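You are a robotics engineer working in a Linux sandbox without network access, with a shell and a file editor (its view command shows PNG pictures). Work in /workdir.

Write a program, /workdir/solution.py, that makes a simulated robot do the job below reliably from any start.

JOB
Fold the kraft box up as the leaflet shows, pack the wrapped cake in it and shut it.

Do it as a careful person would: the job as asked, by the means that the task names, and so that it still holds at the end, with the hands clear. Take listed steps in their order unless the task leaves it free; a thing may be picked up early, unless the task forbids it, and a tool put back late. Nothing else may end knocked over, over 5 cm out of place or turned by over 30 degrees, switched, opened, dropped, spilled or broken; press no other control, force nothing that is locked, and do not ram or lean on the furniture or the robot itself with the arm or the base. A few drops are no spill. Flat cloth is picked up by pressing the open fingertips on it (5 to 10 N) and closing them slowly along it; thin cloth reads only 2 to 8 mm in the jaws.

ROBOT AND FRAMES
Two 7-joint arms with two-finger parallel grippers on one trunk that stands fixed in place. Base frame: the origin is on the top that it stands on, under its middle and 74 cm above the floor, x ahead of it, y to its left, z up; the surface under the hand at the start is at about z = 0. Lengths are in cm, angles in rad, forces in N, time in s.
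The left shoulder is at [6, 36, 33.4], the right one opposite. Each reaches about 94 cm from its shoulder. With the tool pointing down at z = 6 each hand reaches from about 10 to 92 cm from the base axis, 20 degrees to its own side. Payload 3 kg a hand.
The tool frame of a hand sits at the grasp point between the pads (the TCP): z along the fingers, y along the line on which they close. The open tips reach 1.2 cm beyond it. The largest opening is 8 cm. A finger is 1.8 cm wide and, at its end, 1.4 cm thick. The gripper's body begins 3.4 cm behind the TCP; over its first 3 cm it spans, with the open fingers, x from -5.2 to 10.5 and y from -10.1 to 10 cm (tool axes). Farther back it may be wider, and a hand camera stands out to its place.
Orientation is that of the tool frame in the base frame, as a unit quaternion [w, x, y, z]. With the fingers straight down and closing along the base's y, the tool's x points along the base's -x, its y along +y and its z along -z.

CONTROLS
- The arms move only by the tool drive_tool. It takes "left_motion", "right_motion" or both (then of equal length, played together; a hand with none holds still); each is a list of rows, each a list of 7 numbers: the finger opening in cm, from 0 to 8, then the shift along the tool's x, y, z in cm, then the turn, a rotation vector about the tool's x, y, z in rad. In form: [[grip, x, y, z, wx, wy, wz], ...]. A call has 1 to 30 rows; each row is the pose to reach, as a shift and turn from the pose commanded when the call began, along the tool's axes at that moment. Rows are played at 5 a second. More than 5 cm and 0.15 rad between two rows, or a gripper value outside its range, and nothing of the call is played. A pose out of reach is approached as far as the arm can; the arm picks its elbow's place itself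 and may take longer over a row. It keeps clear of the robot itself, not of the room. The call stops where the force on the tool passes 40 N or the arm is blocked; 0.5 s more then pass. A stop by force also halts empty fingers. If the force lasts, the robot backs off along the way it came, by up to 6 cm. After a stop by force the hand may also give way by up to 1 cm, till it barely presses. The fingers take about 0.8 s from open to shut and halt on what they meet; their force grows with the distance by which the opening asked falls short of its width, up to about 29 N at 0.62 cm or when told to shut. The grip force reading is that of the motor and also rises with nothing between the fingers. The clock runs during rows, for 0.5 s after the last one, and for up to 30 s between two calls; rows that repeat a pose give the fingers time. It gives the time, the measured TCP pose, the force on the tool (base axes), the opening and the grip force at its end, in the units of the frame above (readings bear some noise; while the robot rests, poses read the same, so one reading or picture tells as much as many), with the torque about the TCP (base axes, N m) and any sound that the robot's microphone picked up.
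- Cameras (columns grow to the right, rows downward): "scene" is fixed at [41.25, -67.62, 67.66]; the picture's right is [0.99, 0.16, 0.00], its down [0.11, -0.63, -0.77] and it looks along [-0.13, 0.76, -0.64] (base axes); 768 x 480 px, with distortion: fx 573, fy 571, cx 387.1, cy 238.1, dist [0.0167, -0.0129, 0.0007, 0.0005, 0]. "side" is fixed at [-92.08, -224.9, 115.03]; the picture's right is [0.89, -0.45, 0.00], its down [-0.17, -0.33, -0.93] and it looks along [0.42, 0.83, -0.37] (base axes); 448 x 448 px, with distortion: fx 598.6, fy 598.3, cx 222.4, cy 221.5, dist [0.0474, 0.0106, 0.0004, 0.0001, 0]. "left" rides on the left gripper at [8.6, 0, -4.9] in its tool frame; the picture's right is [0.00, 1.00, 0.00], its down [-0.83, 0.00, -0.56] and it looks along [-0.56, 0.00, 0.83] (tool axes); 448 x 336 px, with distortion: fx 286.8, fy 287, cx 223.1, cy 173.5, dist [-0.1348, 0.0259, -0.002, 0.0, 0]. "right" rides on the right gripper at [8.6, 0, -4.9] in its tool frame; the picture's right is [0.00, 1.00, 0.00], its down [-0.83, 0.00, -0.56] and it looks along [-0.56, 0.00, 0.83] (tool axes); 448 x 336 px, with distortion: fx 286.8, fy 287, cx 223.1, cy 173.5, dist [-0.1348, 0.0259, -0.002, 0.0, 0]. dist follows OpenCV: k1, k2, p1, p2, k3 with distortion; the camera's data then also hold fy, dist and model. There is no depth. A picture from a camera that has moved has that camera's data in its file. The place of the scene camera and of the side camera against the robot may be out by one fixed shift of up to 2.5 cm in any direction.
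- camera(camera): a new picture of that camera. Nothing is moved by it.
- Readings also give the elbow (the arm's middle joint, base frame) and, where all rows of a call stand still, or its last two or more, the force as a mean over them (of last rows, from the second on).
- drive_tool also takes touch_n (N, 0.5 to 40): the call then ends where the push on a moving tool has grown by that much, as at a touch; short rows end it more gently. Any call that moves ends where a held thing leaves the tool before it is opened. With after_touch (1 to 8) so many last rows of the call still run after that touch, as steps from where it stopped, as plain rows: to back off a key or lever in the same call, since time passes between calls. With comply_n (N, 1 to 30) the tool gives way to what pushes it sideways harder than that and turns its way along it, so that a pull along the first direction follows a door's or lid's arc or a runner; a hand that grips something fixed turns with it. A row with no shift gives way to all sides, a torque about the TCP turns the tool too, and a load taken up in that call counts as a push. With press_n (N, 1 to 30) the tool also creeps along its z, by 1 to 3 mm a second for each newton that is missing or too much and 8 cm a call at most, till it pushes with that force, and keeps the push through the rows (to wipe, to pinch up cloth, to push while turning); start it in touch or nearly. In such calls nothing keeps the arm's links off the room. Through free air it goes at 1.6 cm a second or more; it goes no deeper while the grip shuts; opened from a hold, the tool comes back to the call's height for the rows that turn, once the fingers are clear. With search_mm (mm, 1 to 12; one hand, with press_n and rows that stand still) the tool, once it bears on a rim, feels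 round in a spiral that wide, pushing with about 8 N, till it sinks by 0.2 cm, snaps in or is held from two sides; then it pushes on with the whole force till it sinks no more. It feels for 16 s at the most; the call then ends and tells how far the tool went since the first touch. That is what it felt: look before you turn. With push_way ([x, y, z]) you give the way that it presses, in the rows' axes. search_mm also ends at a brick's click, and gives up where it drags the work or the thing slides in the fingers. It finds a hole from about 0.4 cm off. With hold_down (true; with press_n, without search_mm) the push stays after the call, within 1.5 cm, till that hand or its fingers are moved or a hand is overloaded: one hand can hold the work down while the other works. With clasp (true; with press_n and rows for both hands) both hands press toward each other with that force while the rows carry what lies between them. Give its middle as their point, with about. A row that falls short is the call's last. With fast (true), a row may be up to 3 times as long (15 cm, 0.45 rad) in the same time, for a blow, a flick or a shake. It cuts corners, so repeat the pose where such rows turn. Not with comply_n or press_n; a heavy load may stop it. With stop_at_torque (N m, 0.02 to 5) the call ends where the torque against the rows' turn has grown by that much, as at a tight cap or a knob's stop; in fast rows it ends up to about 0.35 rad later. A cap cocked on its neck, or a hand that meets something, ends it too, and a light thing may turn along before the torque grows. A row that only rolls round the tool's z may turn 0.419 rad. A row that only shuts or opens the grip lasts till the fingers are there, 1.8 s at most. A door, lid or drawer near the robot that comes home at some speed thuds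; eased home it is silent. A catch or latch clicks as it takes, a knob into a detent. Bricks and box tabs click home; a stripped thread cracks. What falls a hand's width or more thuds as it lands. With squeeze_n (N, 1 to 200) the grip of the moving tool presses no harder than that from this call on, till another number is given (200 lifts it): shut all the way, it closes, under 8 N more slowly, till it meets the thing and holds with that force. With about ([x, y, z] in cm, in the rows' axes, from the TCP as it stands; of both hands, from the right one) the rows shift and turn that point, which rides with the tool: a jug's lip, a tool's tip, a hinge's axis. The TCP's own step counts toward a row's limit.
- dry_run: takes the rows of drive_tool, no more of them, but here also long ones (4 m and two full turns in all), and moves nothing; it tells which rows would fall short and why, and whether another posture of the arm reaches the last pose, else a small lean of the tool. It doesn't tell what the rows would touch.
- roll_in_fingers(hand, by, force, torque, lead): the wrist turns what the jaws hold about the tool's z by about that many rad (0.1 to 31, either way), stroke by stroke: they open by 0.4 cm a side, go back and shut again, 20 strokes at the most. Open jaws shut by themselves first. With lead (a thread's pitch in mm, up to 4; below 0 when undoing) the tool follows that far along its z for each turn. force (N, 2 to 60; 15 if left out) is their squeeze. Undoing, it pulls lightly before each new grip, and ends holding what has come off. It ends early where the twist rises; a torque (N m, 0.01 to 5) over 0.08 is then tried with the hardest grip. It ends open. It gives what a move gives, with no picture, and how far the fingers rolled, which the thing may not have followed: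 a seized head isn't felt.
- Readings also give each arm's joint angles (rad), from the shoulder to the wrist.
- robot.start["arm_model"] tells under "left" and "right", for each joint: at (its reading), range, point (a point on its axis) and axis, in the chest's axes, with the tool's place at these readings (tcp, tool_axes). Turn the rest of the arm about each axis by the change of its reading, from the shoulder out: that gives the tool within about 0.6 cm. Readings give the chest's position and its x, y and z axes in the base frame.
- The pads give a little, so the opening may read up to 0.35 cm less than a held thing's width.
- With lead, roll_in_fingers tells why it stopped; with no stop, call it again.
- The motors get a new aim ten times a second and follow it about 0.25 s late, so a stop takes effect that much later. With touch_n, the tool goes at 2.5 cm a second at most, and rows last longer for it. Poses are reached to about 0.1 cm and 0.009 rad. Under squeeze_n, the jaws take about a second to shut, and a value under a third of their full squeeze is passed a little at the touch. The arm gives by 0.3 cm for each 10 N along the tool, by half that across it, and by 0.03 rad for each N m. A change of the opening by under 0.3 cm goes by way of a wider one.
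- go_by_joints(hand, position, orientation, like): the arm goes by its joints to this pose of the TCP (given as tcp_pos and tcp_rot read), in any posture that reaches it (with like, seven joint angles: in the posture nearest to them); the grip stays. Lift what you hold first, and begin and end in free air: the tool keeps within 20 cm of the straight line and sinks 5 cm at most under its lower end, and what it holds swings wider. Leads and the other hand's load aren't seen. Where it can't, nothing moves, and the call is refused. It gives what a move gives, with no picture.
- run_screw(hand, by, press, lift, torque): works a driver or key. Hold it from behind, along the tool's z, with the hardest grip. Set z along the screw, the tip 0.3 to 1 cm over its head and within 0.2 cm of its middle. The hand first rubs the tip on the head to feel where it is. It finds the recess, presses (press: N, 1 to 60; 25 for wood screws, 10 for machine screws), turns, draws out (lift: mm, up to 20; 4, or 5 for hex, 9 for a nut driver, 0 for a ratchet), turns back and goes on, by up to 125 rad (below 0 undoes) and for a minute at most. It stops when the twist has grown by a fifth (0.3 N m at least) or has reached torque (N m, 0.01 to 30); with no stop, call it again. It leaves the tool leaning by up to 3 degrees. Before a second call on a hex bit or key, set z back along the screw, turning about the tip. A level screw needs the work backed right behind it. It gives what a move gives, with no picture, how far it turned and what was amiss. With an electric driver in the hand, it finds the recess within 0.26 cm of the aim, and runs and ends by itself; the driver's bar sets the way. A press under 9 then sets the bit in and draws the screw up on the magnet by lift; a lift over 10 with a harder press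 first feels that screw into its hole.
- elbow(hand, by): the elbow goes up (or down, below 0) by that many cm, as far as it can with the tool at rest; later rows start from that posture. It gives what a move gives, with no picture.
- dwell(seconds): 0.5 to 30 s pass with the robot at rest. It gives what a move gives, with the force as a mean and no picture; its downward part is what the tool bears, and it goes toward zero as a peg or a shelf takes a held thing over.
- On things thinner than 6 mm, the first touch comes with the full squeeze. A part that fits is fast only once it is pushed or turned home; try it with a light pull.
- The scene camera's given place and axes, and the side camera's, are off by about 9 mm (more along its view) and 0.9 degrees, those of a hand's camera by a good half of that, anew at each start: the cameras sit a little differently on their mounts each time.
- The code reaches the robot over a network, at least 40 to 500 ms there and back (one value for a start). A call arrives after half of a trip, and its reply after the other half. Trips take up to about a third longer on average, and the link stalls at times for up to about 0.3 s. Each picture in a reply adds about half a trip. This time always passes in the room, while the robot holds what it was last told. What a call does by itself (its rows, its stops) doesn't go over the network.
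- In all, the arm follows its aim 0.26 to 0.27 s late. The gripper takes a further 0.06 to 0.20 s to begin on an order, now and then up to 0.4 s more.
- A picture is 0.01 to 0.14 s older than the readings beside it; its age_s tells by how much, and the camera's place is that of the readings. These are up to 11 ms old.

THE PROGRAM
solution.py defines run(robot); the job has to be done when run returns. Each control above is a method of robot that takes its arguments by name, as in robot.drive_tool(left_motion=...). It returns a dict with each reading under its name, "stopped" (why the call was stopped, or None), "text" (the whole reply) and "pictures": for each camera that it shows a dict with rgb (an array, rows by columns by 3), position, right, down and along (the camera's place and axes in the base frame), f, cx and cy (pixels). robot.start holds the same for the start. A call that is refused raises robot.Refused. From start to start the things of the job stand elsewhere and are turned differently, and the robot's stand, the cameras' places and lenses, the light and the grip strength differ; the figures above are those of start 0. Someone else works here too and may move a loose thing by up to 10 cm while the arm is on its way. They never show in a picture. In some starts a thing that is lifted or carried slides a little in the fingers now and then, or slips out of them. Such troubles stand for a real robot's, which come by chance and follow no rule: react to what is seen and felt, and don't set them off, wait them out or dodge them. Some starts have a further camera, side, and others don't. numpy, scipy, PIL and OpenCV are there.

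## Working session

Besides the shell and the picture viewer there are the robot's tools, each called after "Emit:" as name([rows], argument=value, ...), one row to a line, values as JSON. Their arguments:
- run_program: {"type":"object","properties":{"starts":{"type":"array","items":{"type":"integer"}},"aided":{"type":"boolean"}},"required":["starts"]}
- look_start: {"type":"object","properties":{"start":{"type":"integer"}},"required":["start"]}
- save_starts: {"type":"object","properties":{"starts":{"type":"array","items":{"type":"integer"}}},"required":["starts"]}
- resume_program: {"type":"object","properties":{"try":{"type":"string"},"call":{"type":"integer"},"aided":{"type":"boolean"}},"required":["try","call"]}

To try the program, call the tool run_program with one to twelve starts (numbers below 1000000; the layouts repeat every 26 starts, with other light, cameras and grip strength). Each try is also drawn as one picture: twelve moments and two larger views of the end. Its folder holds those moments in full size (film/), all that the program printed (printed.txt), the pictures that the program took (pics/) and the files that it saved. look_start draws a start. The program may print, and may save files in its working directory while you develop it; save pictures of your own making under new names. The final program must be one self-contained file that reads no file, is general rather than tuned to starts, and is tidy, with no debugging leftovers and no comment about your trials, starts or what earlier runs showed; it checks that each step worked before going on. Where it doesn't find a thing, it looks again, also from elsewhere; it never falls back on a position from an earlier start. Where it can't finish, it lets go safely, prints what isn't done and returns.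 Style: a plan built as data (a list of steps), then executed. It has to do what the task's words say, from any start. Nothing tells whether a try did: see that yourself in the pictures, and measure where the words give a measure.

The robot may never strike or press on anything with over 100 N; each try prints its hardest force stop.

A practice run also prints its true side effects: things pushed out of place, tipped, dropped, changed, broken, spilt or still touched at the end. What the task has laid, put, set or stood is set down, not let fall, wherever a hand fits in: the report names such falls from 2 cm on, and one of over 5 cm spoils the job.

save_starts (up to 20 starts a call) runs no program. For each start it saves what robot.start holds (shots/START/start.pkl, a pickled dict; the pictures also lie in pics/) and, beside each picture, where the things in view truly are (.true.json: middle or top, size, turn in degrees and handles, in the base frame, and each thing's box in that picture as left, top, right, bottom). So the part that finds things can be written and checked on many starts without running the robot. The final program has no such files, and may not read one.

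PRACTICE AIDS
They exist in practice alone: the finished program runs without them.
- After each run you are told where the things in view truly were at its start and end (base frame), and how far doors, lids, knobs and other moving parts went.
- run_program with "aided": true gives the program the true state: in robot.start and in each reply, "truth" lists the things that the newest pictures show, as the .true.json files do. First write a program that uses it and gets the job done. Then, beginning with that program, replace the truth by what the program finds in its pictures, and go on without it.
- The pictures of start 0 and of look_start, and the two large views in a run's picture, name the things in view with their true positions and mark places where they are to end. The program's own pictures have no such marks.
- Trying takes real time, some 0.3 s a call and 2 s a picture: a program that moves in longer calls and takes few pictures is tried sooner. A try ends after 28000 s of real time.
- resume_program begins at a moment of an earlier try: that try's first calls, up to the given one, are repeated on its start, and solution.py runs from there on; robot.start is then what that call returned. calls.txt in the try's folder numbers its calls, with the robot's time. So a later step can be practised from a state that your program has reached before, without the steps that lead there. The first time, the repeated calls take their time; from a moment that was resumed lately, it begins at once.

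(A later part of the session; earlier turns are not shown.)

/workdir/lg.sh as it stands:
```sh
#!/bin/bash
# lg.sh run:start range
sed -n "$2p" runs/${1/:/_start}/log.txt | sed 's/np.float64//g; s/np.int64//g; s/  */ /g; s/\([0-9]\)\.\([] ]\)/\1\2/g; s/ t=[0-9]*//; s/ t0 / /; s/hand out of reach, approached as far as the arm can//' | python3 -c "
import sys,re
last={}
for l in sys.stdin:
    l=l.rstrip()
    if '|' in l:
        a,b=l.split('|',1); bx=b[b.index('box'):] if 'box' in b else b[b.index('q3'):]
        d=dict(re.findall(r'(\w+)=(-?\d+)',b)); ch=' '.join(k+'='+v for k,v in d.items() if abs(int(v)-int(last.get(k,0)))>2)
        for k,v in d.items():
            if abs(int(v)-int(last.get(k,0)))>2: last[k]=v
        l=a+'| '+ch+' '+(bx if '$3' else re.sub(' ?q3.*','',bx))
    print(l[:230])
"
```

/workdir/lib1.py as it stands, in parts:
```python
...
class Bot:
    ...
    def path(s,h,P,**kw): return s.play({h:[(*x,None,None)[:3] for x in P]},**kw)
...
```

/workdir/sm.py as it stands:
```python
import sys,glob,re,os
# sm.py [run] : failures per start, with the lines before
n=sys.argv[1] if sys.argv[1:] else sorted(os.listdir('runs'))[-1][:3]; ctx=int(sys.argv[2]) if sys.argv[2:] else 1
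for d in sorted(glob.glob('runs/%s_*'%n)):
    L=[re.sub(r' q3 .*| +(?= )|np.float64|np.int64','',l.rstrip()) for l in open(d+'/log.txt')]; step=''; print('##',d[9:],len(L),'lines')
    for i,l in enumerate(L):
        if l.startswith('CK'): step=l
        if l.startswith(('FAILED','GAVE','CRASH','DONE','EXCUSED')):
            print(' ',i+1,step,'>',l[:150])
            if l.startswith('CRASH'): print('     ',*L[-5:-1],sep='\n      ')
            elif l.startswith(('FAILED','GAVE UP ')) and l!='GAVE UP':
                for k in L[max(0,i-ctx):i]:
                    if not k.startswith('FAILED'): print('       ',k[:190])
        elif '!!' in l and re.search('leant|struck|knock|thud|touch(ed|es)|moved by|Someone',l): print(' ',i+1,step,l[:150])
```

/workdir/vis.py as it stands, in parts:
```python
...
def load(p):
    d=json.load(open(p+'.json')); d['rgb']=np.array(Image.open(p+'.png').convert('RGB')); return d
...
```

```bash
cd /workdir && python3 sm.py 066 3
```

```text
## start53 472 lines
  253 CK 283 roll_side {'tuck': 57, 'front': 88, ('front ear', 1): 81, ('front ear', -1): 81, 'back': 66, 'lid': -78, ('back ear', 1): 81, ('back ear', -1): 81} > FAILED a hand was stopped on its way
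         !! left hand out of reach, approached as far as the arm can: row 1 (row 1: joint 5, 6 at its end (1 is at the shoulder); short by 0.4 cm and 0.07 rad)
         !! heard: click, click
         ?? arms 1.1 22/10 | l body 4.0 #21 at [ 21. -19. 25.] q [ 1.09 0.75 0.26 1.78 2.86 -0.59 -1.79] | r body 14.2 #10 at [ 31. -28. 24.] q [ 0.28 -0.26 -0.16 2.85 0.66 0.78 -1.75]
  470 CK 571 shut_lid {'tuck': 56, 'front': 90, ('front ear', 1): 90, ('front ear', -1): 90, 'back': 86, 'lid': -88, ('back ear', 1): 90, ('back ear', -1): 90, ('outer', -1): 90, ('top', -1): 90, ('inner', -1): 90, ('outer', 1): 90, ('top', 1): 90, ('inner', 1): 90, 'cake': 1, ('wing', 1): 93, ('wing', -1): 93} > DONE
## start54 172 lines
  66 CK 54 lift_flap {} > FAILED the fold has not taken
        111 go l [-2.2 5. 8.5] F [ 1. -1. -1.] g=3.99 | box [ 0.2 -0.2 0. ] t0 t=209
         travel right 0 [[18.3, 22.6, 7.6, 8.1, 6.4], [25.6, 21.8, 21.3, 21.9, 5.4]]
         fits find 4.85/0.60 *7.51/0.90 7.50/0.90 sd 0.19 err [ 0.15 -0.09 0.02]
  98 CK 117 lift_flap {} > FAILED the fold has not taken
        153 go l [0.5 5.1 8.5] F [1. 1. 0.] g=4.00 | box [-0.1 -0.2 -0.3] t0 t=291
         travel right 0 [[17.0, 20.6, 7.5, 7.9, 6.6], [25.6, 21.8, 21.3, 21.9, 7.1]]
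         fits find 4.84/0.60 *7.50/0.92 7.50/0.93 sd 0.19 err [ 0.06 -0.14 -0.34]
  135 CK 159 lift_flap {} > FAILED the fold has not taken
        202 go l [-2.6 5.1 8.6] F [-0. -1. 0.] g=3.98 | box [ 0.2 -0.2 0.1] t0 t=384
         travel right 0 [[18.2, 22.7, 7.4, 7.9, 6.2], [25.5, 21.8, 21.3, 21.9, 5.3]]
         fits find 4.87/0.60 7.52/0.89 *7.52/0.91 sd 0.20 err [ 0.1 -0.18 -0.09]
  170 CK 208 lift_flap {} > FAILED the fold has not taken
        250 go l [-2.5 5.2 8.8] F [ 0. -0. -0.] g=3.99 | box [ 0.2 -0.1 0.1] t0 t=478
         travel right 0 [[18.4, 22.8, 7.2, 7.7, 6.6], [25.4, 21.8, 21.3, 21.9, 5.5]]
         fits find 4.89/0.60 7.55/0.89 *7.56/0.91 sd 0.20 err [ 0.12 -0.12 -0.01]
  171 CK 208 lift_flap {} > GAVE UP
## start57 405 lines
  346 CK 426 lower_cake {'front': 86, 'tuck': 56, ('front ear', 1): 90, ('front ear', -1): 90, 'back': 85, 'lid': -85, ('back ear', 1): 90, ('back ear', -1): 90, ('outer', -1): 90, ('top', -1): 90, ('inner', -1): 90, ('outer', 1): 90, ('top', 1): 90, ('inner', 1): 90} > FAILED an arm was stopped on its way
        452 cake l [-63.7 42.6 4.1] F [ 0. -0. -0.] g=5.62 | box [-0. 0.1 -0.1] t0 t=956
         travel left 2 [[8.5, 4.2, 45.6, 2.4, 56.1], [8.5, 22.6, 2.8, 9.0, 22.1]]
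         !! stopped (left hand): the held thing left the tool; the commanded pose is now the measured one
  375 CK 458 lower_cake {'front': 84, 'tuck': 57, ('front ear', 1): 90, ('front ear', -1): 90, 'back': 85, 'lid': -86, ('back ear', 1): 90, ('back ear', -1): 90, ('outer', -1): 90, ('top', -1): 90, ('inner', -1): 90, ('outer', 1): 90, ('top', 1): 90, ('inner', 1): 90} > FAILED there is no free place to take a new grip on the cake
         travel left 0 [[16.8, 7.3, 33.9, 34.7, 40.8], [20.9, 15.5, 51.6, 20.1, 53.0]]
         tray 0.74 [16.3 58.4 65.6]
         cake 0.83 [-0.49 -0.13 0.57]
  389 CK 478 lower_cake {'front': 84, 'tuck': 54, ('front ear', 1): 90, ('front ear', -1): 90, 'back': 86, 'lid': -86, ('back ear', 1): 90, ('back ear', -1): 90, ('outer', -1): 90, ('top', -1): 90, ('inner', -1): 90, ('outer', 1): 90, ('top', 1): 90, ('inner', 1): 90} > FAILED there is no free place to take a new grip on the cake
         travel left 0 [[16.7, 7.3, 33.9, 34.7, 40.9], [16.6, 14.4, 41.6, 19.0, 50.7]]
         tray 0.73 [15.4 58.4 59.8]
         cake 0.71 [-0.43 -0.19 0.34]
  403 CK 486 lower_cake {'front': 84, 'tuck': 53, ('front ear', 1): 90, ('front ear', -1): 90, 'back': 86, 'lid': -87, ('back ear', 1): 90, ('back ear', -1): 90, ('outer', -1): 90, ('top', -1): 90, ('inner', -1): 90, ('outer', 1): 90, ('top', 1): 90, ('inner', 1): 90} > FAILED there is no free place to take a new grip on the cake
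         travel left 0 [[16.8, 7.3, 34.0, 34.7, 40.8], [16.6, 14.4, 41.6, 19.0, 50.7]]
         tray 0.74 [15.6 58.3 62.1]
         cake 0.69 [-0.48 -0.19 0.36]
  404 CK 486 lower_cake {'front': 84, 'tuck': 53, ('front ear', 1): 90, ('front ear', -1): 90, 'back': 86, 'lid': -87, ('back ear', 1): 90, ('back ear', -1): 90, ('outer', -1): 90, ('top', -1): 90, ('inner', -1): 90, ('outer', 1): 90, ('top', 1): 90, ('inner', 1): 90} > GAVE UP
## start61 333 lines
  90 CK 82 lift_flap {'tuck': 61} > FAILED the fold has not taken
        132 go l [6.1 5.2 9.1] F [1. 1. 0.] g=3.97 | T=62 box [-0.1 -0.3 -0.3] t0 t=264
         travel left 0 [[7.0, 17.4, 7.0, 7.6, 9.8], [25.1, 6.8, 37.4, 39.1, 16.0]]
         fits find 4.60/0.89 4.63/0.94 *4.64/0.95 sd 0.19 err [-0.1 -0.03 0.38]
  286 CK 331 roll_side {'tuck': 57, 'front': 88, ('front ear', 1): 81, ('front ear', -1): 81, 'back': 64, 'lid': -78, ('back ear', -1): 81, ('back ear', 1): 81} > FAILED a hand was stopped on its way
        360 go r [ 7.4 -0.2 4.8] F [-2. 0. 0.] g=3.21 | B=82 F=82 lbe=76 lfe=81 lw=-10 L=-61 rbe=89 rfe=89 ri=75 rw=-6 ro=89 rt=72 T=54 box [ 0. -0.1 -0.5] t0 t=749
         !! right hand out of reach, approached as far as the arm can: row 1 (row 1: joint 5, 6 at its end (1 is at the shoulder); short by 0.1 cm and 0.087 rad)
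         ?? arms 2.3 2/22 | l body 21.9 #21 at [42. 30. 38.] q [-1.37 -0.12 1.52 2.55 0.76 0.94 -1.9 ] | r body 9.2 #21 at [28. 17. 26.] q [ 0.94 0.76 0.3 1.73 2.85 -0.57 -1.8 ]
  321 CK 369 roll_side {'tuck': 61, 'front': 83, ('front ear', 1): 81, ('front ear', -1): 81, 'back': 72, 'lid': -85, ('back ear', -1): 81, ('back ear', 1): 81, ('outer', 1): 48, ('top', 1): 22, ('inner', 1): 5} > FAILED a hand was stopped on its way
        395 go r [6.6 0.1 6.8] F [-9. 0. 36.] g=3.87 | B=81 F=81 lbe=76 lfe=81 lw=-10 L=-61 rbe=102 rfe=101 ri=114 rw=-3 ro=92 rt=1 T=54 box [ 0.1 0.6 -0.5] t0 t=824
         !! stopped in row 2 (right hand): the force on the tool passed its limit at 42 N (the readings are from after the stop); the commanded pose is now the measured one
         ?? arms 11.7 10/11 | l body 24.6 #21 at [45. 33. 38.] q [-0.2 0.07 0.28 2.46 0.57 0.91 1.33] | r body 6.6 #22 at [18. 12. 27.] q [ 1.49 0.49 -0.33 2.23 0.45 0.4 0.74]
  331 CK 402 roll_side {'tuck': 59, 'front': 83, ('front ear', 1): 81, ('front ear', -1): 81, 'back': 68, 'lid': -80, ('back ear', -1): 81, ('back ear', 1): 81, ('outer', 1): 58, ('top', 1): 25, ('inner', 1): 40} > FAILED a hand was stopped on its way
         fits glance *5.30/0.92 sd 0.11 err [ 0.05 -0.25 -0.13] ri-22 ro+8
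         !! stopped in row 2 (left hand): the force on the tool passed its limit at 43 N (the readings are from after the stop); the commanded pose is now the measured one
         ?? arms 28.2 19/30 | l body 6.8 #11 at [13. 8. 16.] q [ 0.56 -0.01 0.58 2.81 -0.41 0.83 -3.15] | r body 16.9 #28 at [-12. -28. 60.] q [-0.43 -0.89 -0. 2.75 -0. 1.28 -0.43]
  332 CK 402 roll_side {'tuck': 59, 'front': 83, ('front ear', 1): 81, ('front ear', -1): 81, 'back': 68, 'lid': -80, ('back ear', -1): 81, ('back ear', 1): 81, ('outer', 1): 58, ('top', 1): 25, ('inner', 1): 40} > GAVE UP
## start64 290 lines
  258 CK 308 roll_side {'front': 88, 'tuck': 55, ('front ear', 1): 81, ('front ear', -1): 81, 'back': 67, 'lid': -79, ('back ear', -1): 81, ('back ear', 1): 81} > FAILED a hand was stopped on its way
        338 go r [ 7.6 -0. 4.8] F [-0. -0. 0.] g=3.13 | B=84 F=83 lbe=79 lfe=81 lw=-3 L=-63 rbe=89 rfe=89 ri=66 rw=-8 ro=89 rt=81 T=54 box [-0.2 -0.1 -0.9] t0 t=772
         !! right hand out of reach, approached as far as the arm can: row 1 (row 1: joint 5, 6 at its end (1 is at the shoulder); short by 0.2 cm and 0.087 rad)
         ?? arms 1.7 2/22 | l body 18.3 #2 at [35. 28. 24.] q [-0.34 -0.14 0.48 2.7 0.73 0.88 -1.86] | r body 6.2 #21 at [24. 18. 26.] q [ 1. 0.76 0.3 1.74 2.85 -0.57 -1.78]
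  262 CK 308 roll_side {'front': 88, 'tuck': 55, ('front ear', 1): 81, ('front ear', -1): 81, 'back': 67, 'lid': -79, ('back ear', -1): 81, ('back ear', 1): 81}  !! heard: thud
  270 CK 308 roll_side {'front': 88, 'tuck': 55, ('front ear', 1): 81, ('front ear', -1): 81, 'back': 67, 'lid': -79, ('back ear', -1): 81, ('back ear', 1): 81} > FAILED the box was not seen clearly
         fits find -6.81/0.04 -6.97/0.04 -6.50/0.04 -6.20/0.04 -5.87/0.04 -2.46/0.02 -2.35/0.02 -1.64/0.01 -1.78/0.03 *-1.38/0.02 sd 3.24 err [ -4.71 -41.42 57.53]
         travel right 0 [[6.7, 13.5, 27.6, 35.3, 12.5], [11.4, 16.8, 32.2, 40.2, 3.4]]
         fits find -6.38/0.03 -6.49/0.04 -5.66/0.03 -5.28/0.03 -4.89/0.03 -2.06/0.02 -1.92/0.02 -1.21/0.02 -1.12/0.02 *-0.98/0.02 sd 2.81 err [ -4.61 -41.41 57.48]
  279 CK 308 roll_side {'front': 88, 'tuck': 55, ('front ear', 1): 81, ('front ear', -1): 81, 'back': 67, 'lid': -79, ('back ear', -1): 81, ('back ear', 1): 81} > FAILED the box was not seen clearly
         fits find -6.81/0.05 -6.96/0.05 -6.49/0.05 -6.20/0.05 -5.86/0.04 -2.55/0.02 -2.44/0.02 -1.73/0.01 -1.69/0.02 *-1.47/0.02 sd 3.24 err [ -4.75 -41. 58.87]
         travel right 0 [[6.7, 13.3, 27.6, 35.3, 12.7], [11.4, 16.8, 32.2, 40.2, 3.4]]
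         fits find -6.36/0.04 -6.47/0.04 -5.64/0.04 -5.26/0.04 -4.87/0.04 -2.07/0.02 -1.94/0.02 -1.23/0.02 -1.14/0.02 *-1.00/0.03 sd 3.13 err [ -4.59 -41.1 59.2 ]
  288 CK 308 roll_side {'front': 88, 'tuck': 55, ('front ear', 1): 81, ('front ear', -1): 81, 'back': 67, 'lid': -79, ('back ear', -1): 81, ('back ear', 1): 81} > FAILED the box was not seen clearly
         fits find -6.81/0.04 -6.97/0.04 -6.50/0.04 -6.21/0.04 -5.87/0.04 -2.52/0.02 -2.42/0.02 -1.71/0.02 -1.67/0.02 *-1.44/0.03 sd 3.23 err [ -4.74 -41.03 59.11]
         travel right 0 [[6.7, 13.5, 27.6, 35.3, 12.5], [11.4, 16.8, 32.2, 40.2, 3.2]]
         fits find -6.35/0.04 -6.45/0.04 -5.63/0.04 -5.25/0.04 -4.86/0.04 -2.05/0.02 -1.92/0.02 -1.18/0.02 -1.12/0.02 *-0.98/0.03 sd 2.79 err [ -4.49 -41.24 58.54]
  289 CK 308 roll_side {'front': 88, 'tuck': 55, ('front ear', 1): 81, ('front ear', -1): 81, 'back': 67, 'lid': -79, ('back ear', -1): 81, ('back ear', 1): 81} > GAVE UP
## start72 320 lines
  71 CK 56 lift_flap {} > FAILED the fold has not taken
        115 go l [0.5 5.2 8.9] F [ 0. -0. -0.] g=4.01 | box [ 0.1 -0.2 -0.2] t0 t=244
         travel right 0 [[17.2, 24.3, 7.5, 8.0, 5.5], [20.7, 21.1, 21.3, 21.9, 11.2]]
         fits find 4.37/0.60 *6.75/0.92 6.74/0.92 sd 0.19 err [ 0.07 -0.12 -0.2 ]
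  87 CK 121 lift_flap {} > FAILED the robot refuses the way for an arm
         refused go_by_joints it found no way there; nothing moved
         travel left 1 [[7.1, 18.5, 8.7, 9.2, 43.7], [2.5, 15.0, 6.8, 7.3, 33.9]]
         refused go_by_joints it found no way there; nothing moved
  306 CK 368 roll_side {'front': 90, 'tuck': 56, ('front ear', 1): 81, ('front ear', -1): 81, 'back': 65, 'lid': -78, ('back ear', 1): 81, ('back ear', -1): 81} > FAILED a hand was stopped on its way
        396 go l [-7.4 0.1 4.8] F [ 1. -0. 0.] g=3.15 | B=83 F=83 lbe=89 lfe=89 li=87 lw=-7 lo=89 lt=62 L=-63 rbe=77 rfe=81 rw=-9 T=55 box [-0.1 0.1 0.3] t1 t=870
         !! left hand out of reach, approached as far as the arm can: row 1 (row 1: joint 5, 6 at its end (1 is at the shoulder); short by 0.1 cm and 0.07 rad)
         ?? arms 1.3 22/10 | l body 12.3 #21 at [ 30. -16. 26.] q [ 0.87 0.76 0.32 1.75 2.82 -0.58 -1.76] | r body 25.3 #21 at [ 45. -28. 38.] q [-0. 0.09 0.22 2.44 0.6 0.88 -1.77]
  310 CK 368 roll_side {'front': 90, 'tuck': 56, ('front ear', 1): 81, ('front ear', -1): 81, 'back': 65, 'lid': -78, ('back ear', 1): 81, ('back ear', -1): 81}  !! heard: thud
  318 CK 368 roll_side {'front': 90, 'tuck': 56, ('front ear', 1): 81, ('front ear', -1): 81, 'back': 65, 'lid': -78, ('back ear', 1): 81, ('back ear', -1): 81} > FAILED the box was not seen clearly
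         fits find -5.54/0.09 -5.76/0.09 -5.31/0.09 -4.93/0.08 -4.61/0.08 -2.67/0.04 -2.42/0.04 -2.45/0.02 *-2.07/0.05 -2.31/0.04 sd 1.57 err [ 21.62 -28.57 -63.77]
         travel left 0 [[7.8, 14.5, 27.5, 35.2, 12.4], [27.5, 16.3, 30.8, 37.9, 13.4]]
         fits find -6.89/0.10 -6.94/0.10 -5.98/0.10 -5.67/0.09 -5.26/0.10 -4.17/0.02 -4.45/0.02 -3.24/0.02 -3.05/0.04 *-2.97/0.03 sd 1.07 err [ -5.72 -11.49 13.58]
  319 CK 368 roll_side {'front': 90, 'tuck': 56, ('front ear', 1): 81, ('front ear', -1): 81, 'back': 65, 'lid': -78, ('back ear', 1): 81, ('back ear', -1): 81} > GAVE UP
```

```bash
cd /workdir && ps aux | grep chain | head -3; cat f1.txt f2.txt | grep -E '^==|NONE|spare (-|0\.[0-4])|takes' | cut -c1-90 | paste -sd' ' | sed 's/== /\n== /g; s/  */ /g' | cut -c1-300 | grep -E 'NONE|spare'; ./lg.sh 066:54 25,66 | grep -v travel; for s in 53 57 61 64 72; do echo "## $s"; ./lg.sh 066:$s 1,130 | grep -A3 -E '^ *[0-9]+ settle' | head -16; done
```

```text
agent     9456  0.0  0.0   4320  2672 ?        S    01:42   0:00 grep chain
== 2 [ 11.3 -17.8] 115.0 lift_flap right [ 21. -12. 115.] spare 0.4 ('front', -1, 1, (-30, 40, -1, 3.5)) [('l0', 9 lift_flap right [ 23. -12. -165.] spare 0.4 ('tuck', -1, 1, (0, 25, 1, 0)) [('rf', 16)] takes 11 cpu 44 
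== 7 [ 10.7 -17.4] 100.0 lift_flap right [ 21. -15. 100.] spare -0.2 ('front', -0.5, 1, (-55, 25, 1, 3.5)) [('l0', takes 10 cpu 40 
== 23 [ 12.8 -19. ] 109.0 lift_flap left [ 19. -15. 109.] spare -0.3 ('front', 0, 1, (-30, 40, -1, 3.5)) [('l0', 6 takes 11 cpu 47 
== 24 [ 2.2 19.7] -118.0 lift_flap NONE 49 lift_flap NONE 677 raise_walls left [ 34. -22. -158.] spare 0.4 ((0, 0, 1), 3.5, 1) [('rt', 37)] {'card/th fold_wing NONE 3083 fold_wing NONE 3692 takes 6 cpu 75 
== 10 [ 9.9 -14.8] 87.0 lift_flap right [ 16. -21. -153.] spare 0.3 ('tuck', -1, 1, (0, 25, 1, 0)) [('lf', 9), takes 13 cpu 48 
 map_room leaflet 0.63
room [ -44 -106] [ 85 102] [-44 31] {'leaflet': [-33.9, -16.1, 91.9], 'tray': [11.4, 18.2, -84.9], 'cake': [11.4, 18.2, -84.9], 0: [5.5, 55.5, 0.0]}
CK 54 lift_flap {}
== right ('front', -1, 1, (-30, 40, -1, 3.5)) spare 0.2 [(('left', (0, 0, 0)), array([ 21., -12., 114]))]
 tray 0.74 [ 11.1 17.8 -84.9]
 cake 0.87 [0.01 0.03 0.31]
 fits glance *13.94/0.34 sd 0.80 err [ 0.02 -0.05 -0.32]
 fits find *5.02/0.94 sd 0.17 err [ 0.16 -0.04 -0.52]
## 53
## 57
## 61
## 64
## 72Traceback (most recent call last):
  File "<string>", line 7, in <module>
    a,b=l.split('|',1); bx=b[b.index('box'):] if 'box' in b else b[b.index('q3'):]
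                                                                   ~~~~~~~^^^^^^
ValueError: substring not found
Traceback (most recent call last):
  File "<string>", line 7, in <module>
    a,b=l.split('|',1); bx=b[b.index('box'):] if 'box' in b else b[b.index('q3'):]
                                                                   ~~~~~~~^^^^^^
ValueError: substring not found
Traceback (most recent call last):
  File "<string>", line 7, in <module>
    a,b=l.split('|',1); bx=b[b.index('box'):] if 'box' in b else b[b.index('q3'):]
                                                                   ~~~~~~~^^^^^^
ValueError: substring not found
Traceback (most recent call last):
  File "<string>", line 7, in <module>
    a,b=l.split('|',1); bx=b[b.index('box'):] if 'box' in b else b[b.index('q3'):]
                                                                   ~~~~~~~^^^^^^
ValueError: substring not found
Traceback (most recent call last):
  File "<string>", line 7, in <module>
    a,b=l.split('|',1); bx=b[b.index('box'):] if 'box' in b else b[b.index('q3'):]
                                                                   ~~~~~~~^^^^^^
ValueError: substring not found
Traceback (most recent call last):
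  File "<string>", line 7, in <module>
    a,b=l.split('|',1); bx=b[b.index('box'):] if 'box' in b else b[b.index('q3'):]
                                                                   ~~~~~~~^^^^^^
ValueError: substring not found
```

```bash
cd /workdir && sed -i "s/    if '|' in l:/    if '|' in l and ' q3 ' in l:/; s/\/\/; s\/hand out/\/\/; s\/hand out/" lg.sh && sed -i 's/^sed -n "$2p" \(runs[^ ]*\) |/sed -n "$2p" \1 | grep -v "   travel " |/' lg.sh && ./lg.sh 066:54 32,66; for s in 53 54 57 61 64 72; do echo "## $s"; ./lg.sh 066:$s 1,170 | grep -B2 -A2 -E '^ *[0-9]+ settle' | grep -v enter | cut -c1-110| head -20; done
```

```text
 fits glance *13.94/0.34 sd 0.80 err [ 0.02 -0.05 -0.32]
 fits find *5.02/0.94 sd 0.17 err [ 0.16 -0.04 -0.52]
 ?? arms 15.0 23/30 | l body 3.2 #2 at [ 5 -21 10] q [ 1.2 0.59 0.26 2.23 0.38 0.28 -0.09] | r body 16.8 #28 at [-12 -28 60] q [-0.43 -0.89 0 2.74 -0 1.28 -0.43]
 fits find *5.08/0.92 sd 0.20 err [ 0.18 -0.15 0.38]
 room here 0.5
 fits glance *14.96/0.43 sd 0.41 err [ 0.06 -0.17 -0.02]
 fits find *5.67/0.95 sd 0.16 err [ 0.23 -0.09 -0.09]
 87 enter l [-2.5 5.1 8.7] F [ 0 -0 1] g=3.99 |  box [ 0.2 -0.1 -0.1]
 ?? arms 16.1 19/30 | l body 1.3 #22 at [ 8 -4 19] q [ 1.36 0.61 0.12 2.14 -1.34 0.77 -0.58] | r body 16.8 #28 at [-12 -28 60] q [-0.43 -0.89 0 2.74 -0 1.28 -0.43]
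 90 press l [-2.7 5.1 1.7] F [ 1 -2 15] g=4.03 |  box [ 0.2 -0.1 -0.1]
 fits glance *5.79/0.51 sd 0.53 err [ 0.07 -0.15 0.38]
 fits find *4.47/0.90 sd 0.21 err [ 0.2 -0.07 0.19]
 98 enter r [ -6.1 -14.7 8.3] F [-0 0 0] g=0.00 |  box [ 0.2 -0.1 0.2]
104 settle r [ -5.9 -14.6 1.3] F [-0 -0 -1] g=0.00 |  box [ 0.2 -0.2 0 ]
105 go r [ -6.1 -13.7 1.4] F [ 0 1 -1] g=0.00 |  box [ 0.2 -0.2 0 ]
106 go r [ -6 -12 6] F [0 0 0] g=0.00 |  box [ 0.2 -0.2 0 ]
107 go r [ -6 -15.8 6.3] F [0 1 0] g=0.00 |  box [ 0.2 -0.2 0 ]
108 go r [-6 -6.4 4.8] F [ 0 -0 1] g=0.00 |  box [ 0.2 -0.2 -0.4]
109 wait r [-6 -6.4 4.8] F [ 0 -0 0] g=0.00 |  box [ 0.2 -0.2 -0.4]
110 go r [ -5.9 -14.9 9.4] F [-0 0 1] g=0.00 |  box [ 0.2 -0.2 0 ]
111 go l [-2.2 5 8.5] F [ 1 -1 -1] g=3.99 |  box [ 0.2 -0.2 0 ]
 fits find 4.85/0.60 *7.51/0.90 7.50/0.90 sd 0.19 err [ 0.15 -0.09 0.02]
FAILED the fold has not taken
## 53
 fits glance *6.35/0.84 sd 0.45 err [-0.12 0.03 -0.13]
 89 settle r [ 0 33.2 1.3] F [ 0 -1 1] g=0.00 |  box [-0.1 0 -0.1]
 90 go r [-0.1 32.8 1.4] F [ 2 11 -1] g=0.00 |  box [-0.1 0 -0.1]
 91 go r [-0 31.1 5.7] F [2 8 5] g=0.00 | T=40 box [-0.1 0 0.1]
--
 fits glance *5.81/0.86 sd 0.35 err [-0.1 -0.24 0.19]
142 settle l [ -6 -14.6 1.2] F [-1 -0 -0] g=0.00 |  box [-0.1 -0.2 0.2]
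143 go l [ -6 -13.9 1.2] F [-1 -7 0] g=0.00 |  box [-0.1 -0.2 0.2]
144 go l [ -6 -12.3 5.9] F [ 2 -7 3] g=0.00 | F=40 box [-0.1 -0.2 0.2]
## 54
 fits find *4.47/0.90 sd 0.21 err [ 0.2 -0.07 0.19]
104 settle r [ -5.9 -14.6 1.3] F [-0 -0 -1] g=0.00 |  box [ 0.2 -0.2 0 ]
105 go r [ -6.1 -13.7 1.4] F [ 0 1 -1] g=0.00 |  box [ 0.2 -0.2 0 ]
106 go r [ -6 -12 6] F [0 0 0] g=0.00 |  box [ 0.2 -0.2 0 ]
--
 fits glance *6.60/0.72 sd 0.38 err [-0.07 -0.11 0.08]
146 settle r [ -3 -14.6 1.4] F [-0 -0 -1] g=0.00 |  box [-0.1 -0.1 -0.3]
147 go r [ -3 -13.8 1.4] F [-1 1 1] g=0.00 |  box [ 0 -0.2 0.1]
148 go r [ -3.1 -12.1 5.8] F [ 0 -0 0] g=0.00 |  box [ 0 -0.2 0.1]
--
 fits find *4.50/0.92 sd 0.20 err [ 0.17 -0.17 0.06]
195 settle r [ -6 -14.6 1.3] F [-1 -1 -0] g=0.00 |  box [ 0.2 -0.2 0.1]
196 go r [ -6.1 -14 1.4] F [ 0 -5 0] g=0.00 |  box [ 0.2 -0.2 0.1]
197 go r [ -6 -12.1 5.8] F [ 0 1 -0] g=0.00 |  box [ 0.3 -0.2 0.4]
--
 fits find *4.48/0.91 sd 0.20 err [ 0.17 -0.11 -0.09]
243 settle r [ -6 -14.5 1.3] F [-0 -1 -1] g=0.00 |  box [ 0.2 -0.1 -0.1]
244 go r [ -6.1 -14 1.4] F [-1 -7 0] g=0.00 |  box [ 0.3 -0.2 0.3]
245 go r [ -6.2 -12.2 5.8] F [-0 1 0] g=0.00 |  box [ 0.3 -0.2 0.3]
## 57
 fits find *4.52/0.80 sd 0.19 err [-0.04 -0.05 0.51]
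137 settle r [ 6 -14.7 1.3] F [ 1 -0 -0] g=0.00 |  box [-0 -0 0.5]
138 go r [ 6 -14.1 1.4] F [ -2 -12 0] g=0.00 |  box [ 0 -0.1 0.7]
139 go r [ 6 -12.3 6 ] F [-2 -9 5] g=0.00 | F=41 box [-0.1 -0.2 0.1]
--
 fits glance *3.92/0.84 sd 0.34 err [-0.21 0.16 -0.1 ]
184 settle r [-4.4 33.2 1.3] F [ 0 -1 0] g=0.00 |  box [-0.1 0.1 -0.1]
185 go r [-4.5 32.6 1.4] F [ 1 12 -0] g=0.00 |  box [-0.2 0.2 -0.3]
186 go r [-4.4 31 5.6] F [-2 8 4] g=0.00 | T=40 box [-0.1 0.1 0.1]
## 61
 fits glance *3.73/0.92 sd 0.30 err [-0.12 0.09 -0.16]
 70 settle l [-4.5 33.2 1.4] F [ 1 -0 -1] g=0.00 |  box [-0.1 0.1 -0.2]
 71 go l [-4.3 32.7 1.5] F [-0 13 0] g=0.00 |  box [0 0.1 0.2]
 72 go l [-4.3 31 5.8] F [-1 8 7] g=0.00 | T=41 box [0 0.1 0 ]
--
 fits glance *6.11/0.83 sd 0.34 err [-0.02 -0.18 -0.15]
125 settle r [ 6 -14.5 1.3] F [-0 1 1] g=0.01 |  box [-0 -0.2 -0.2]
126 go r [ 6 -13.9 1.3] F [ 1 -5 2] g=0.01 |  box [-0 -0.2 -0.2]
127 go r [ 6.1 -12 5.6] F [-1 -0 -0] g=0.01 |  box [-0 -0.2 -0.2]
--
 fits glance *6.32/0.83 sd 0.33 err [-0.1 -0.18 0.04]
175 settle r [ 3 -14.6 1.3] F [-1 -0 0] g=0.00 |  box [-0.1 -0.2 0 ]
176 go r [ 3.2 -14 1.2] F [-1 -6 3] g=0.00 |  box [-0.1 -0.2 0 ]
177 go r [ 3.1 -12.3 5.9] F [ -0 -10 6] g=0.00 | F=40 box [-0.1 -0.2 0 ]
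## 64
 fits find *4.34/0.87 sd 0.23 err [0.13 0.02 0.03]
112 settle l [ -0 -14.5 1.2] F [0 0 0] g=0.00 |  box [0.1 0 0 ]
113 go l [ 0.1 -14.1 1.4] F [ 2 -11 -0] g=0.00 |  box [ 0.1 -0.1 0 ]
114 go l [ 0.1 -12.3 5.9] F [ 1 -6 3] g=0.00 | F=41 box [ 0.1 -0.1 -0.4]
--
 fits glance *3.78/0.92 sd 0.32 err [0.07 0.14 0.08]
165 settle l [ 4.4 33.1 1.3] F [ 1 -0 -0] g=0.00 |  box [0.1 0.1 0.1]
166 go l [ 4.4 32.7 1.3] F [-2 15 2] g=0.00 |  box [0.1 0.1 0.3]
167 go l [ 4.4 31.1 5.6] F [-2 10 6] g=0.00 | T=40 box [0.1 0.1 0.3]
## 72
 fits glance *6.33/0.77 sd 0.30 err [ 0.09 -0.15 -0.11]
108 settle r [ -3 -14.6 1.3] F [ 0 -1 1] g=0.03 |  box [ 0.1 -0.2 -0.1]
109 go r [ -2.9 -13.8 1.4] F [-1 -1 1] g=0.03 |  box [ 0.1 -0.2 -0.1]
110 go r [ -3 -12 5.8] F [ 0 -0 -1] g=0.03 |  box [ 0.1 -0.2 -0.1]
--
 fits find *4.39/0.88 sd 0.21 err [ 0.07 -0.19 0.1 ]
173 settle l [ 3 -14.6 1.3] F [ 1 0 -0] g=0.00 |  box [ 0.1 -0.2 0.1]
174 go l [ 3 -14 1.4] F [-1 -6 0] g=0.00 |  box [ 0.1 -0.2 0.1]
175 go l [ 3 -12 5.7] F [ 1 -0 0] g=0.00 | F=10 box [ 0.1 -0.2 0.1]
--
 fits glance *3.86/0.89 sd 0.31 err [-0.09 0.09 -0.12]
220 settle r [-4.4 33.1 1.2] F [1 0 1] g=0.02 |  box [-0.1 -0 -0.2]
221 go r [-4.4 32.8 1.4] F [ 2 15 0] g=0.02 |  box [-0.1 -0 -0.2]
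222 go r [-4.5 31 5.5] F [-1 7 3] g=0.02 | T=43 box [-0.1 -0 -0.2]
```

```bash
cd /workdir && for r in "64 226,264" "72 296,311"; do set -- $r; ./lg.sh 066:$1 $2 1 | cut -c1-200; done; python3 - <<'EOF'
import pickle
s=pickle.load(open('shots/0/start.pkl','rb')) if __import__('os').path.exists('shots/0/start.pkl') else None
m=s['arm_model']['left']; print([j['range'] for j in m['joints']] if 'joints' in m else m)
EOF
```

```text
 fits find *6.15/0.91 6.00/0.85 6.03/0.87 sd 0.23 err [ 0.09 -0.18 0.44] rw+7
CK 308 roll_side {'front': 88, 'tuck': 55, ('front ear', 1): 81, ('front ear', -1): 81, 'back': 67, 'lid': -79, ('back ear', -1): 81, ('back ear', 1): 81}
== right ((-1, 25, 1), 1, 1) spare 2.2 [(('left', ('tuck', -1, 25, 1)), array([ 24., 20., 275]))]
 mend 2.3 [-0.67 0.01 0.68 0.01 -0.08 -0.05 0.06]
313 slid l [-4.3 20.8 12.6] F [-1 -0 -0] g=0.14 | B=76 F=88 lbe=79 lfe=82 lw=-3 L=-74 rbe=76 rfe=80 rw=-8 T=65 box [0.4 1 0.4] q3 0.47 -0.00 gap 55.7 real 55.7 dev 0.2 0.1
313 slid l [-4.3 20.8 12.6] F [-1 -0 -0] g=0.14 |  box [0.4 1 0.4] q3 0.47 -0.00 gap 55.7 real 55.7 dev 0.2 0.1
 fits find *4.15/0.95 sd 0.20 err [ 0.04 -0.01 0.14] rw+8
 room here 1.8
317 go l [-7 19.3 17.6] F [ 0 1 -0] g=0.14 | B=83 lo=6 L=-64 T=56 box [ 0 0.1 -0.9] t10 q3 0.38 0.04 gap 12.0 real 11.5 dev 3.0 0.1
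319 travel r [23.7 -0 12.1] F [-0 0 0] g=8.00 |  box [ 0 -0 -0.9] t10 q3 0.38 1.45 gap 28.2 real 28.1 dev 3.0 1.0
322 settle r [21.6 -0.1 7.6] F [-1 -0 0] g=8.00 |  box [ 0 -0 -0.9] t10 q3 0.38 1.91 gap 27.1 real 27.1 dev 3.0 1.1
323 go r [18.4 0 4.8] F [ 0 -1 0] g=8.00 |  box [ 0 -0 -0.9] t10 q3 0.38 2.07 gap 24.6 real 24.3 dev 3.0 2.3
324 go r [16.5 0.1 9.8] F [-0 -1 0] g=7.99 | B=86 ri=7 ro=26 rt=8 box [-0 0.4 -0.9] t4 q3 0.47 1.94 gap 18.3 real 18.2 dev 4.0 30.5
325 go r [14 0.1 11.9] F [-0 -0 -0] g=7.99 | rbe=80 ro=42 box [-0 0.2 -0.9] t1 q3 0.47 1.92 gap 15.6 real 15.6 dev 4.0 21.4
326 go r [11.5 0.1 13.6] F [ 1 0 -0] g=7.20 | F=84 rbe=84 rfe=84 ro=57 box [0 0.1 0.1] q3 0.47 1.90 gap 13.5 real 13.5 dev 4.0 19.0
327 go r [ 8.5 0 14 ] F [ 1 -1 -0] g=6.07 | rbe=87 rfe=87 ro=75 box [0 0.1 0.1] q3 0.47 1.94 gap 11.5 real 11.5 dev 4.0 19.1
328 go r [ 5.7 0.1 13.3] F [ 0 -1 1] g=5.25 | rbe=90 rfe=90 ro=90 box [0.2 0.1 0.1] q3 0.47 2.01 gap 10.0 real 10.0 dev 4.0 20.3
329 go r [ 3.5 0.1 11.7] F [ 1 0 -0] g=4.09 | ri=13 rt=45 box [0.2 0.1 0.1] q3 0.47 2.08 gap 9.2 real 9.2 dev 4.0 21.5
330 wait r [ 3.5 0.1 11.8] F [ 1 -0 0] g=4.09 |  box [0.2 0.1 0.1] q3 0.47 2.08 gap 9.2 real 9.2 dev 4.0 21.6
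331 go r [23.7 0.1 7.7] F [0 1 1] g=7.01 | rbe=81 rfe=81 ri=1 ro=47 rt=22 box [-0.1 -0 -0.9] q3 0.47 1.02 gap 24.5 real 24.6 dev 4.0 6.3
332 go r [19 0 8.4] F [ 1 -1 -0] g=7.01 | ro=52 box [-0 0.1 -0.9] q3 0.47 0.97 gap 20.3 real 20.3 dev 4.0 11.8
333 go r [15.4 0 9.2] F [-0 0 1] g=7.01 | B=83 rbe=86 rfe=86 ro=70 rt=25 box [-0 0.1 -0.9] q3 0.47 0.94 gap 18.4 real 17.0 dev 4.0 20.1
334 go r [12.5 0.1 8.9] F [ 0 -0 0] g=7.01 | ri=4 ro=82 rt=29 box [-0 0.1 -0.9] q3 0.47 0.85 gap 16.8 real 14.7 dev 4.0 25.2
335 go r [9 0 8.7] F [ 1 -0 2] g=5.84 | rbe=90 rfe=90 ri=7 ro=90 rt=37 box [0.2 0.1 0.1] q3 0.47 0.80 gap 15.0 real 14.5 dev 4.0 21.5
336 go r [ 7.6 -0 7.6] F [-0 1 1] g=5.37 | ri=12 rt=74 box [0.1 0.2 0.1] q3 0.47 0.64 gap 12.9 real 8.3 dev 4.0 16.9
337 go r [7.1 0.1 6 ] F [-1 -0 1] g=4.48 | ri=37 rt=82 box [-0 0.1 -0.9] q3 0.47 0.65 gap 12.0 real 4.3 dev 3.9 20.8
338 go r [ 7.6 -0 4.8] F [-0 -0 0] g=3.13 | ri=66 box [-0.2 -0.1 -0.9] q3 0.47 0.29 gap 12.4 real 1.7 dev 3.9 23.5
 !! right : row 1 (row 1: joint 5, 6 at its end (1 is at the shoulder); short by 0.2 cm and 0.087 rad)
 ?? arms 1.7 2/22 | l body 18.3 #2 at [35 28 24] q [-0.34 -0.14 0.48 2.7 0.73 0.88 -1.86] | r body 6.2 #21 at [24 18 26] q [ 1 0.76 0.3 1.74 2.85 -0.57 -1.78]
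FAILED a hand was stopped on its way
 !! right : row 5 (row 5: joint 5, 6 at its end (1 is at the shoulder); short by 2.4 cm and 0.017 rad)
 ?? arms 2.6 2/22 | l body 18.3 #2 at [35 28 24] q [-0.34 -0.14 0.47 2.7 0.74 0.88 -1.86] | r body 6.2 #21 at [24 18 28] q [ 0.98 0.71 0.32 1.78 2.85 -0.57 -1.78]
 !! heard: thud
 fits find -4.50/0.02 -4.32/0.02 -3.61/0.02 -3.62/0.02 -3.43/0.02 -0.47/0.13 -2.19/0.06 -0.14/0.14 -0.14/0.13 *-0.14/0.13 sd 2.81 err [ -2.88 -42.56 48.08]
389 go l [-23.7 0 7.6] F [ 0 0 -1] g=6.97 | B=82 F=84 lbe=80 lfe=82 lw=-7 lo=46 lt=21 L=-62 rbe=77 rw=-10 T=55 box [-0.2 0.2 0.3] q3 1.03 0.21 gap 24.6 real 24.9 dev 6.6 1.3
390 go l [-19 -0 8.2] F [-0 -0 -0] g=6.97 | lo=52 box [-0.2 0.2 -0.7] q3 0.97 0.21 gap 20.4 real 20.6 dev 11.0 1.3
391 go l [-15.5 -0 9.1] F [-1 -1 -1] g=6.97 | lbe=86 lfe=86 lo=69 rfe=81 box [-0.2 0.3 -0.7] q3 0.95 0.21 gap 18.4 real 17.3 dev 19.3 1.3
392 go l [-12.5 0 8.7] F [-0 0 1] g=6.97 | li=4 lo=83 lt=27 box [-0.2 0.3 -0.7] q3 0.85 0.21 gap 16.9 real 15.1 dev 24.8 1.3
393 go l [-9.1 0 8.5] F [-0 1 0] g=5.72 | lbe=90 lfe=90 li=7 lo=90 lt=35 box [-0.4 0.3 -0.7] q3 0.81 0.21 gap 15.2 real 15.0 dev 20.2 1.3
394 go l [-7.5 0.1 7.5] F [-0 1 2] g=5.22 | li=25 lt=62 box [-0.5 0.3 -0.7] q3 0.66 0.21 gap 12.9 real 8.2 dev 16.8 1.3
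395 go l [-7.1 0.1 5.9] F [-0 0 1] g=4.63 | li=58 box [-0.2 0.2 -0.7] q3 0.64 0.21 gap 12.0 real 4.5 dev 20.6 1.3
396 go l [-7.4 0.1 4.8] F [ 1 -0 0] g=3.15 | li=87 box [-0.1 0.1 0.3] t1 q3 0.33 0.21 gap 12.2 real 1.3 dev 23.5 1.3
 !! left : row 1 (row 1: joint 5, 6 at its end (1 is at the shoulder); short by 0.1 cm and 0.07 rad)
 ?? arms 1.3 22/10 | l body 12.3 #21 at [ 30 -16 26] q [ 0.87 0.76 0.32 1.75 2.82 -0.58 -1.76] | r body 25.3 #21 at [ 45 -28 38] q [-0 0.09 0.22 2.44 0.6 0.88 -1.77]
FAILED a hand was stopped on its way
 !! left : row 5 (row 5: joint 5, 6 at its end (1 is at the shoulder); short by 2.4 cm and 0.017 rad)
 ?? arms 2.3 22/10 | l body 12.1 #21 at [ 30 -15 28] q [ 0.85 0.71 0.33 1.79 2.82 -0.57 -1.76] | r body 25.3 #21 at [ 45 -28 38] q [-0 0.09 0.22 2.44 0.6 0.88 -1.78]
 !! heard: thud
 fits find -5.26/0.01 -5.01/0.01 -4.19/0.01 -4.14/0.01 -3.98/0.01 -2.85/0.03 *-2.76/0.06 -2.76/0.06 -2.87/0.05 -2.95/0.02 sd 2.04 err [ -5 -10.6 -18.12]
{'at': [0.03508, -0.1138, 0.00541, 2.29668, 0.0007, 0.95853, 0.03997], 'range': [[-2.86234, 2.86234], [-1.72788, 1.72788], [-2.86234, 2.86234], [0.10472, 3.03687], [-2.86234, 2.86234], [-0.57596, 3.12414], [-3.64774, 2.07694]], 'point': [[6.0, 36.0, 0.0], [6.0, 36.0, 0.0], [2.42, 36.13, 31.4], [10.61, 35.79, 32.34], [46.74, 34.34, 17.02], [46.74, 34.34, 17.02], [55.54, 33.99, 6.32]], 'axis': [[0.0, 0.0, -1.0], [0.0351, 0.9994, 0.0], [0.1134, -0.004, -0.9935], [0.0404, 0.9992, 0.0006], [-0.8177, 0.0327, 0.5747], [0.04, 0.9992, 0.0], [0.0, 0.0, 1.0]], 'slides': [False, False, False, False, False, False, False], 'tcp': [55.54, 33.99, -3.68], 'tool_axes': [[-1.0, 0.0, 0.0], [0.0, 1.0, 0.0], [0.0, 0.0, -1.0]]}
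```

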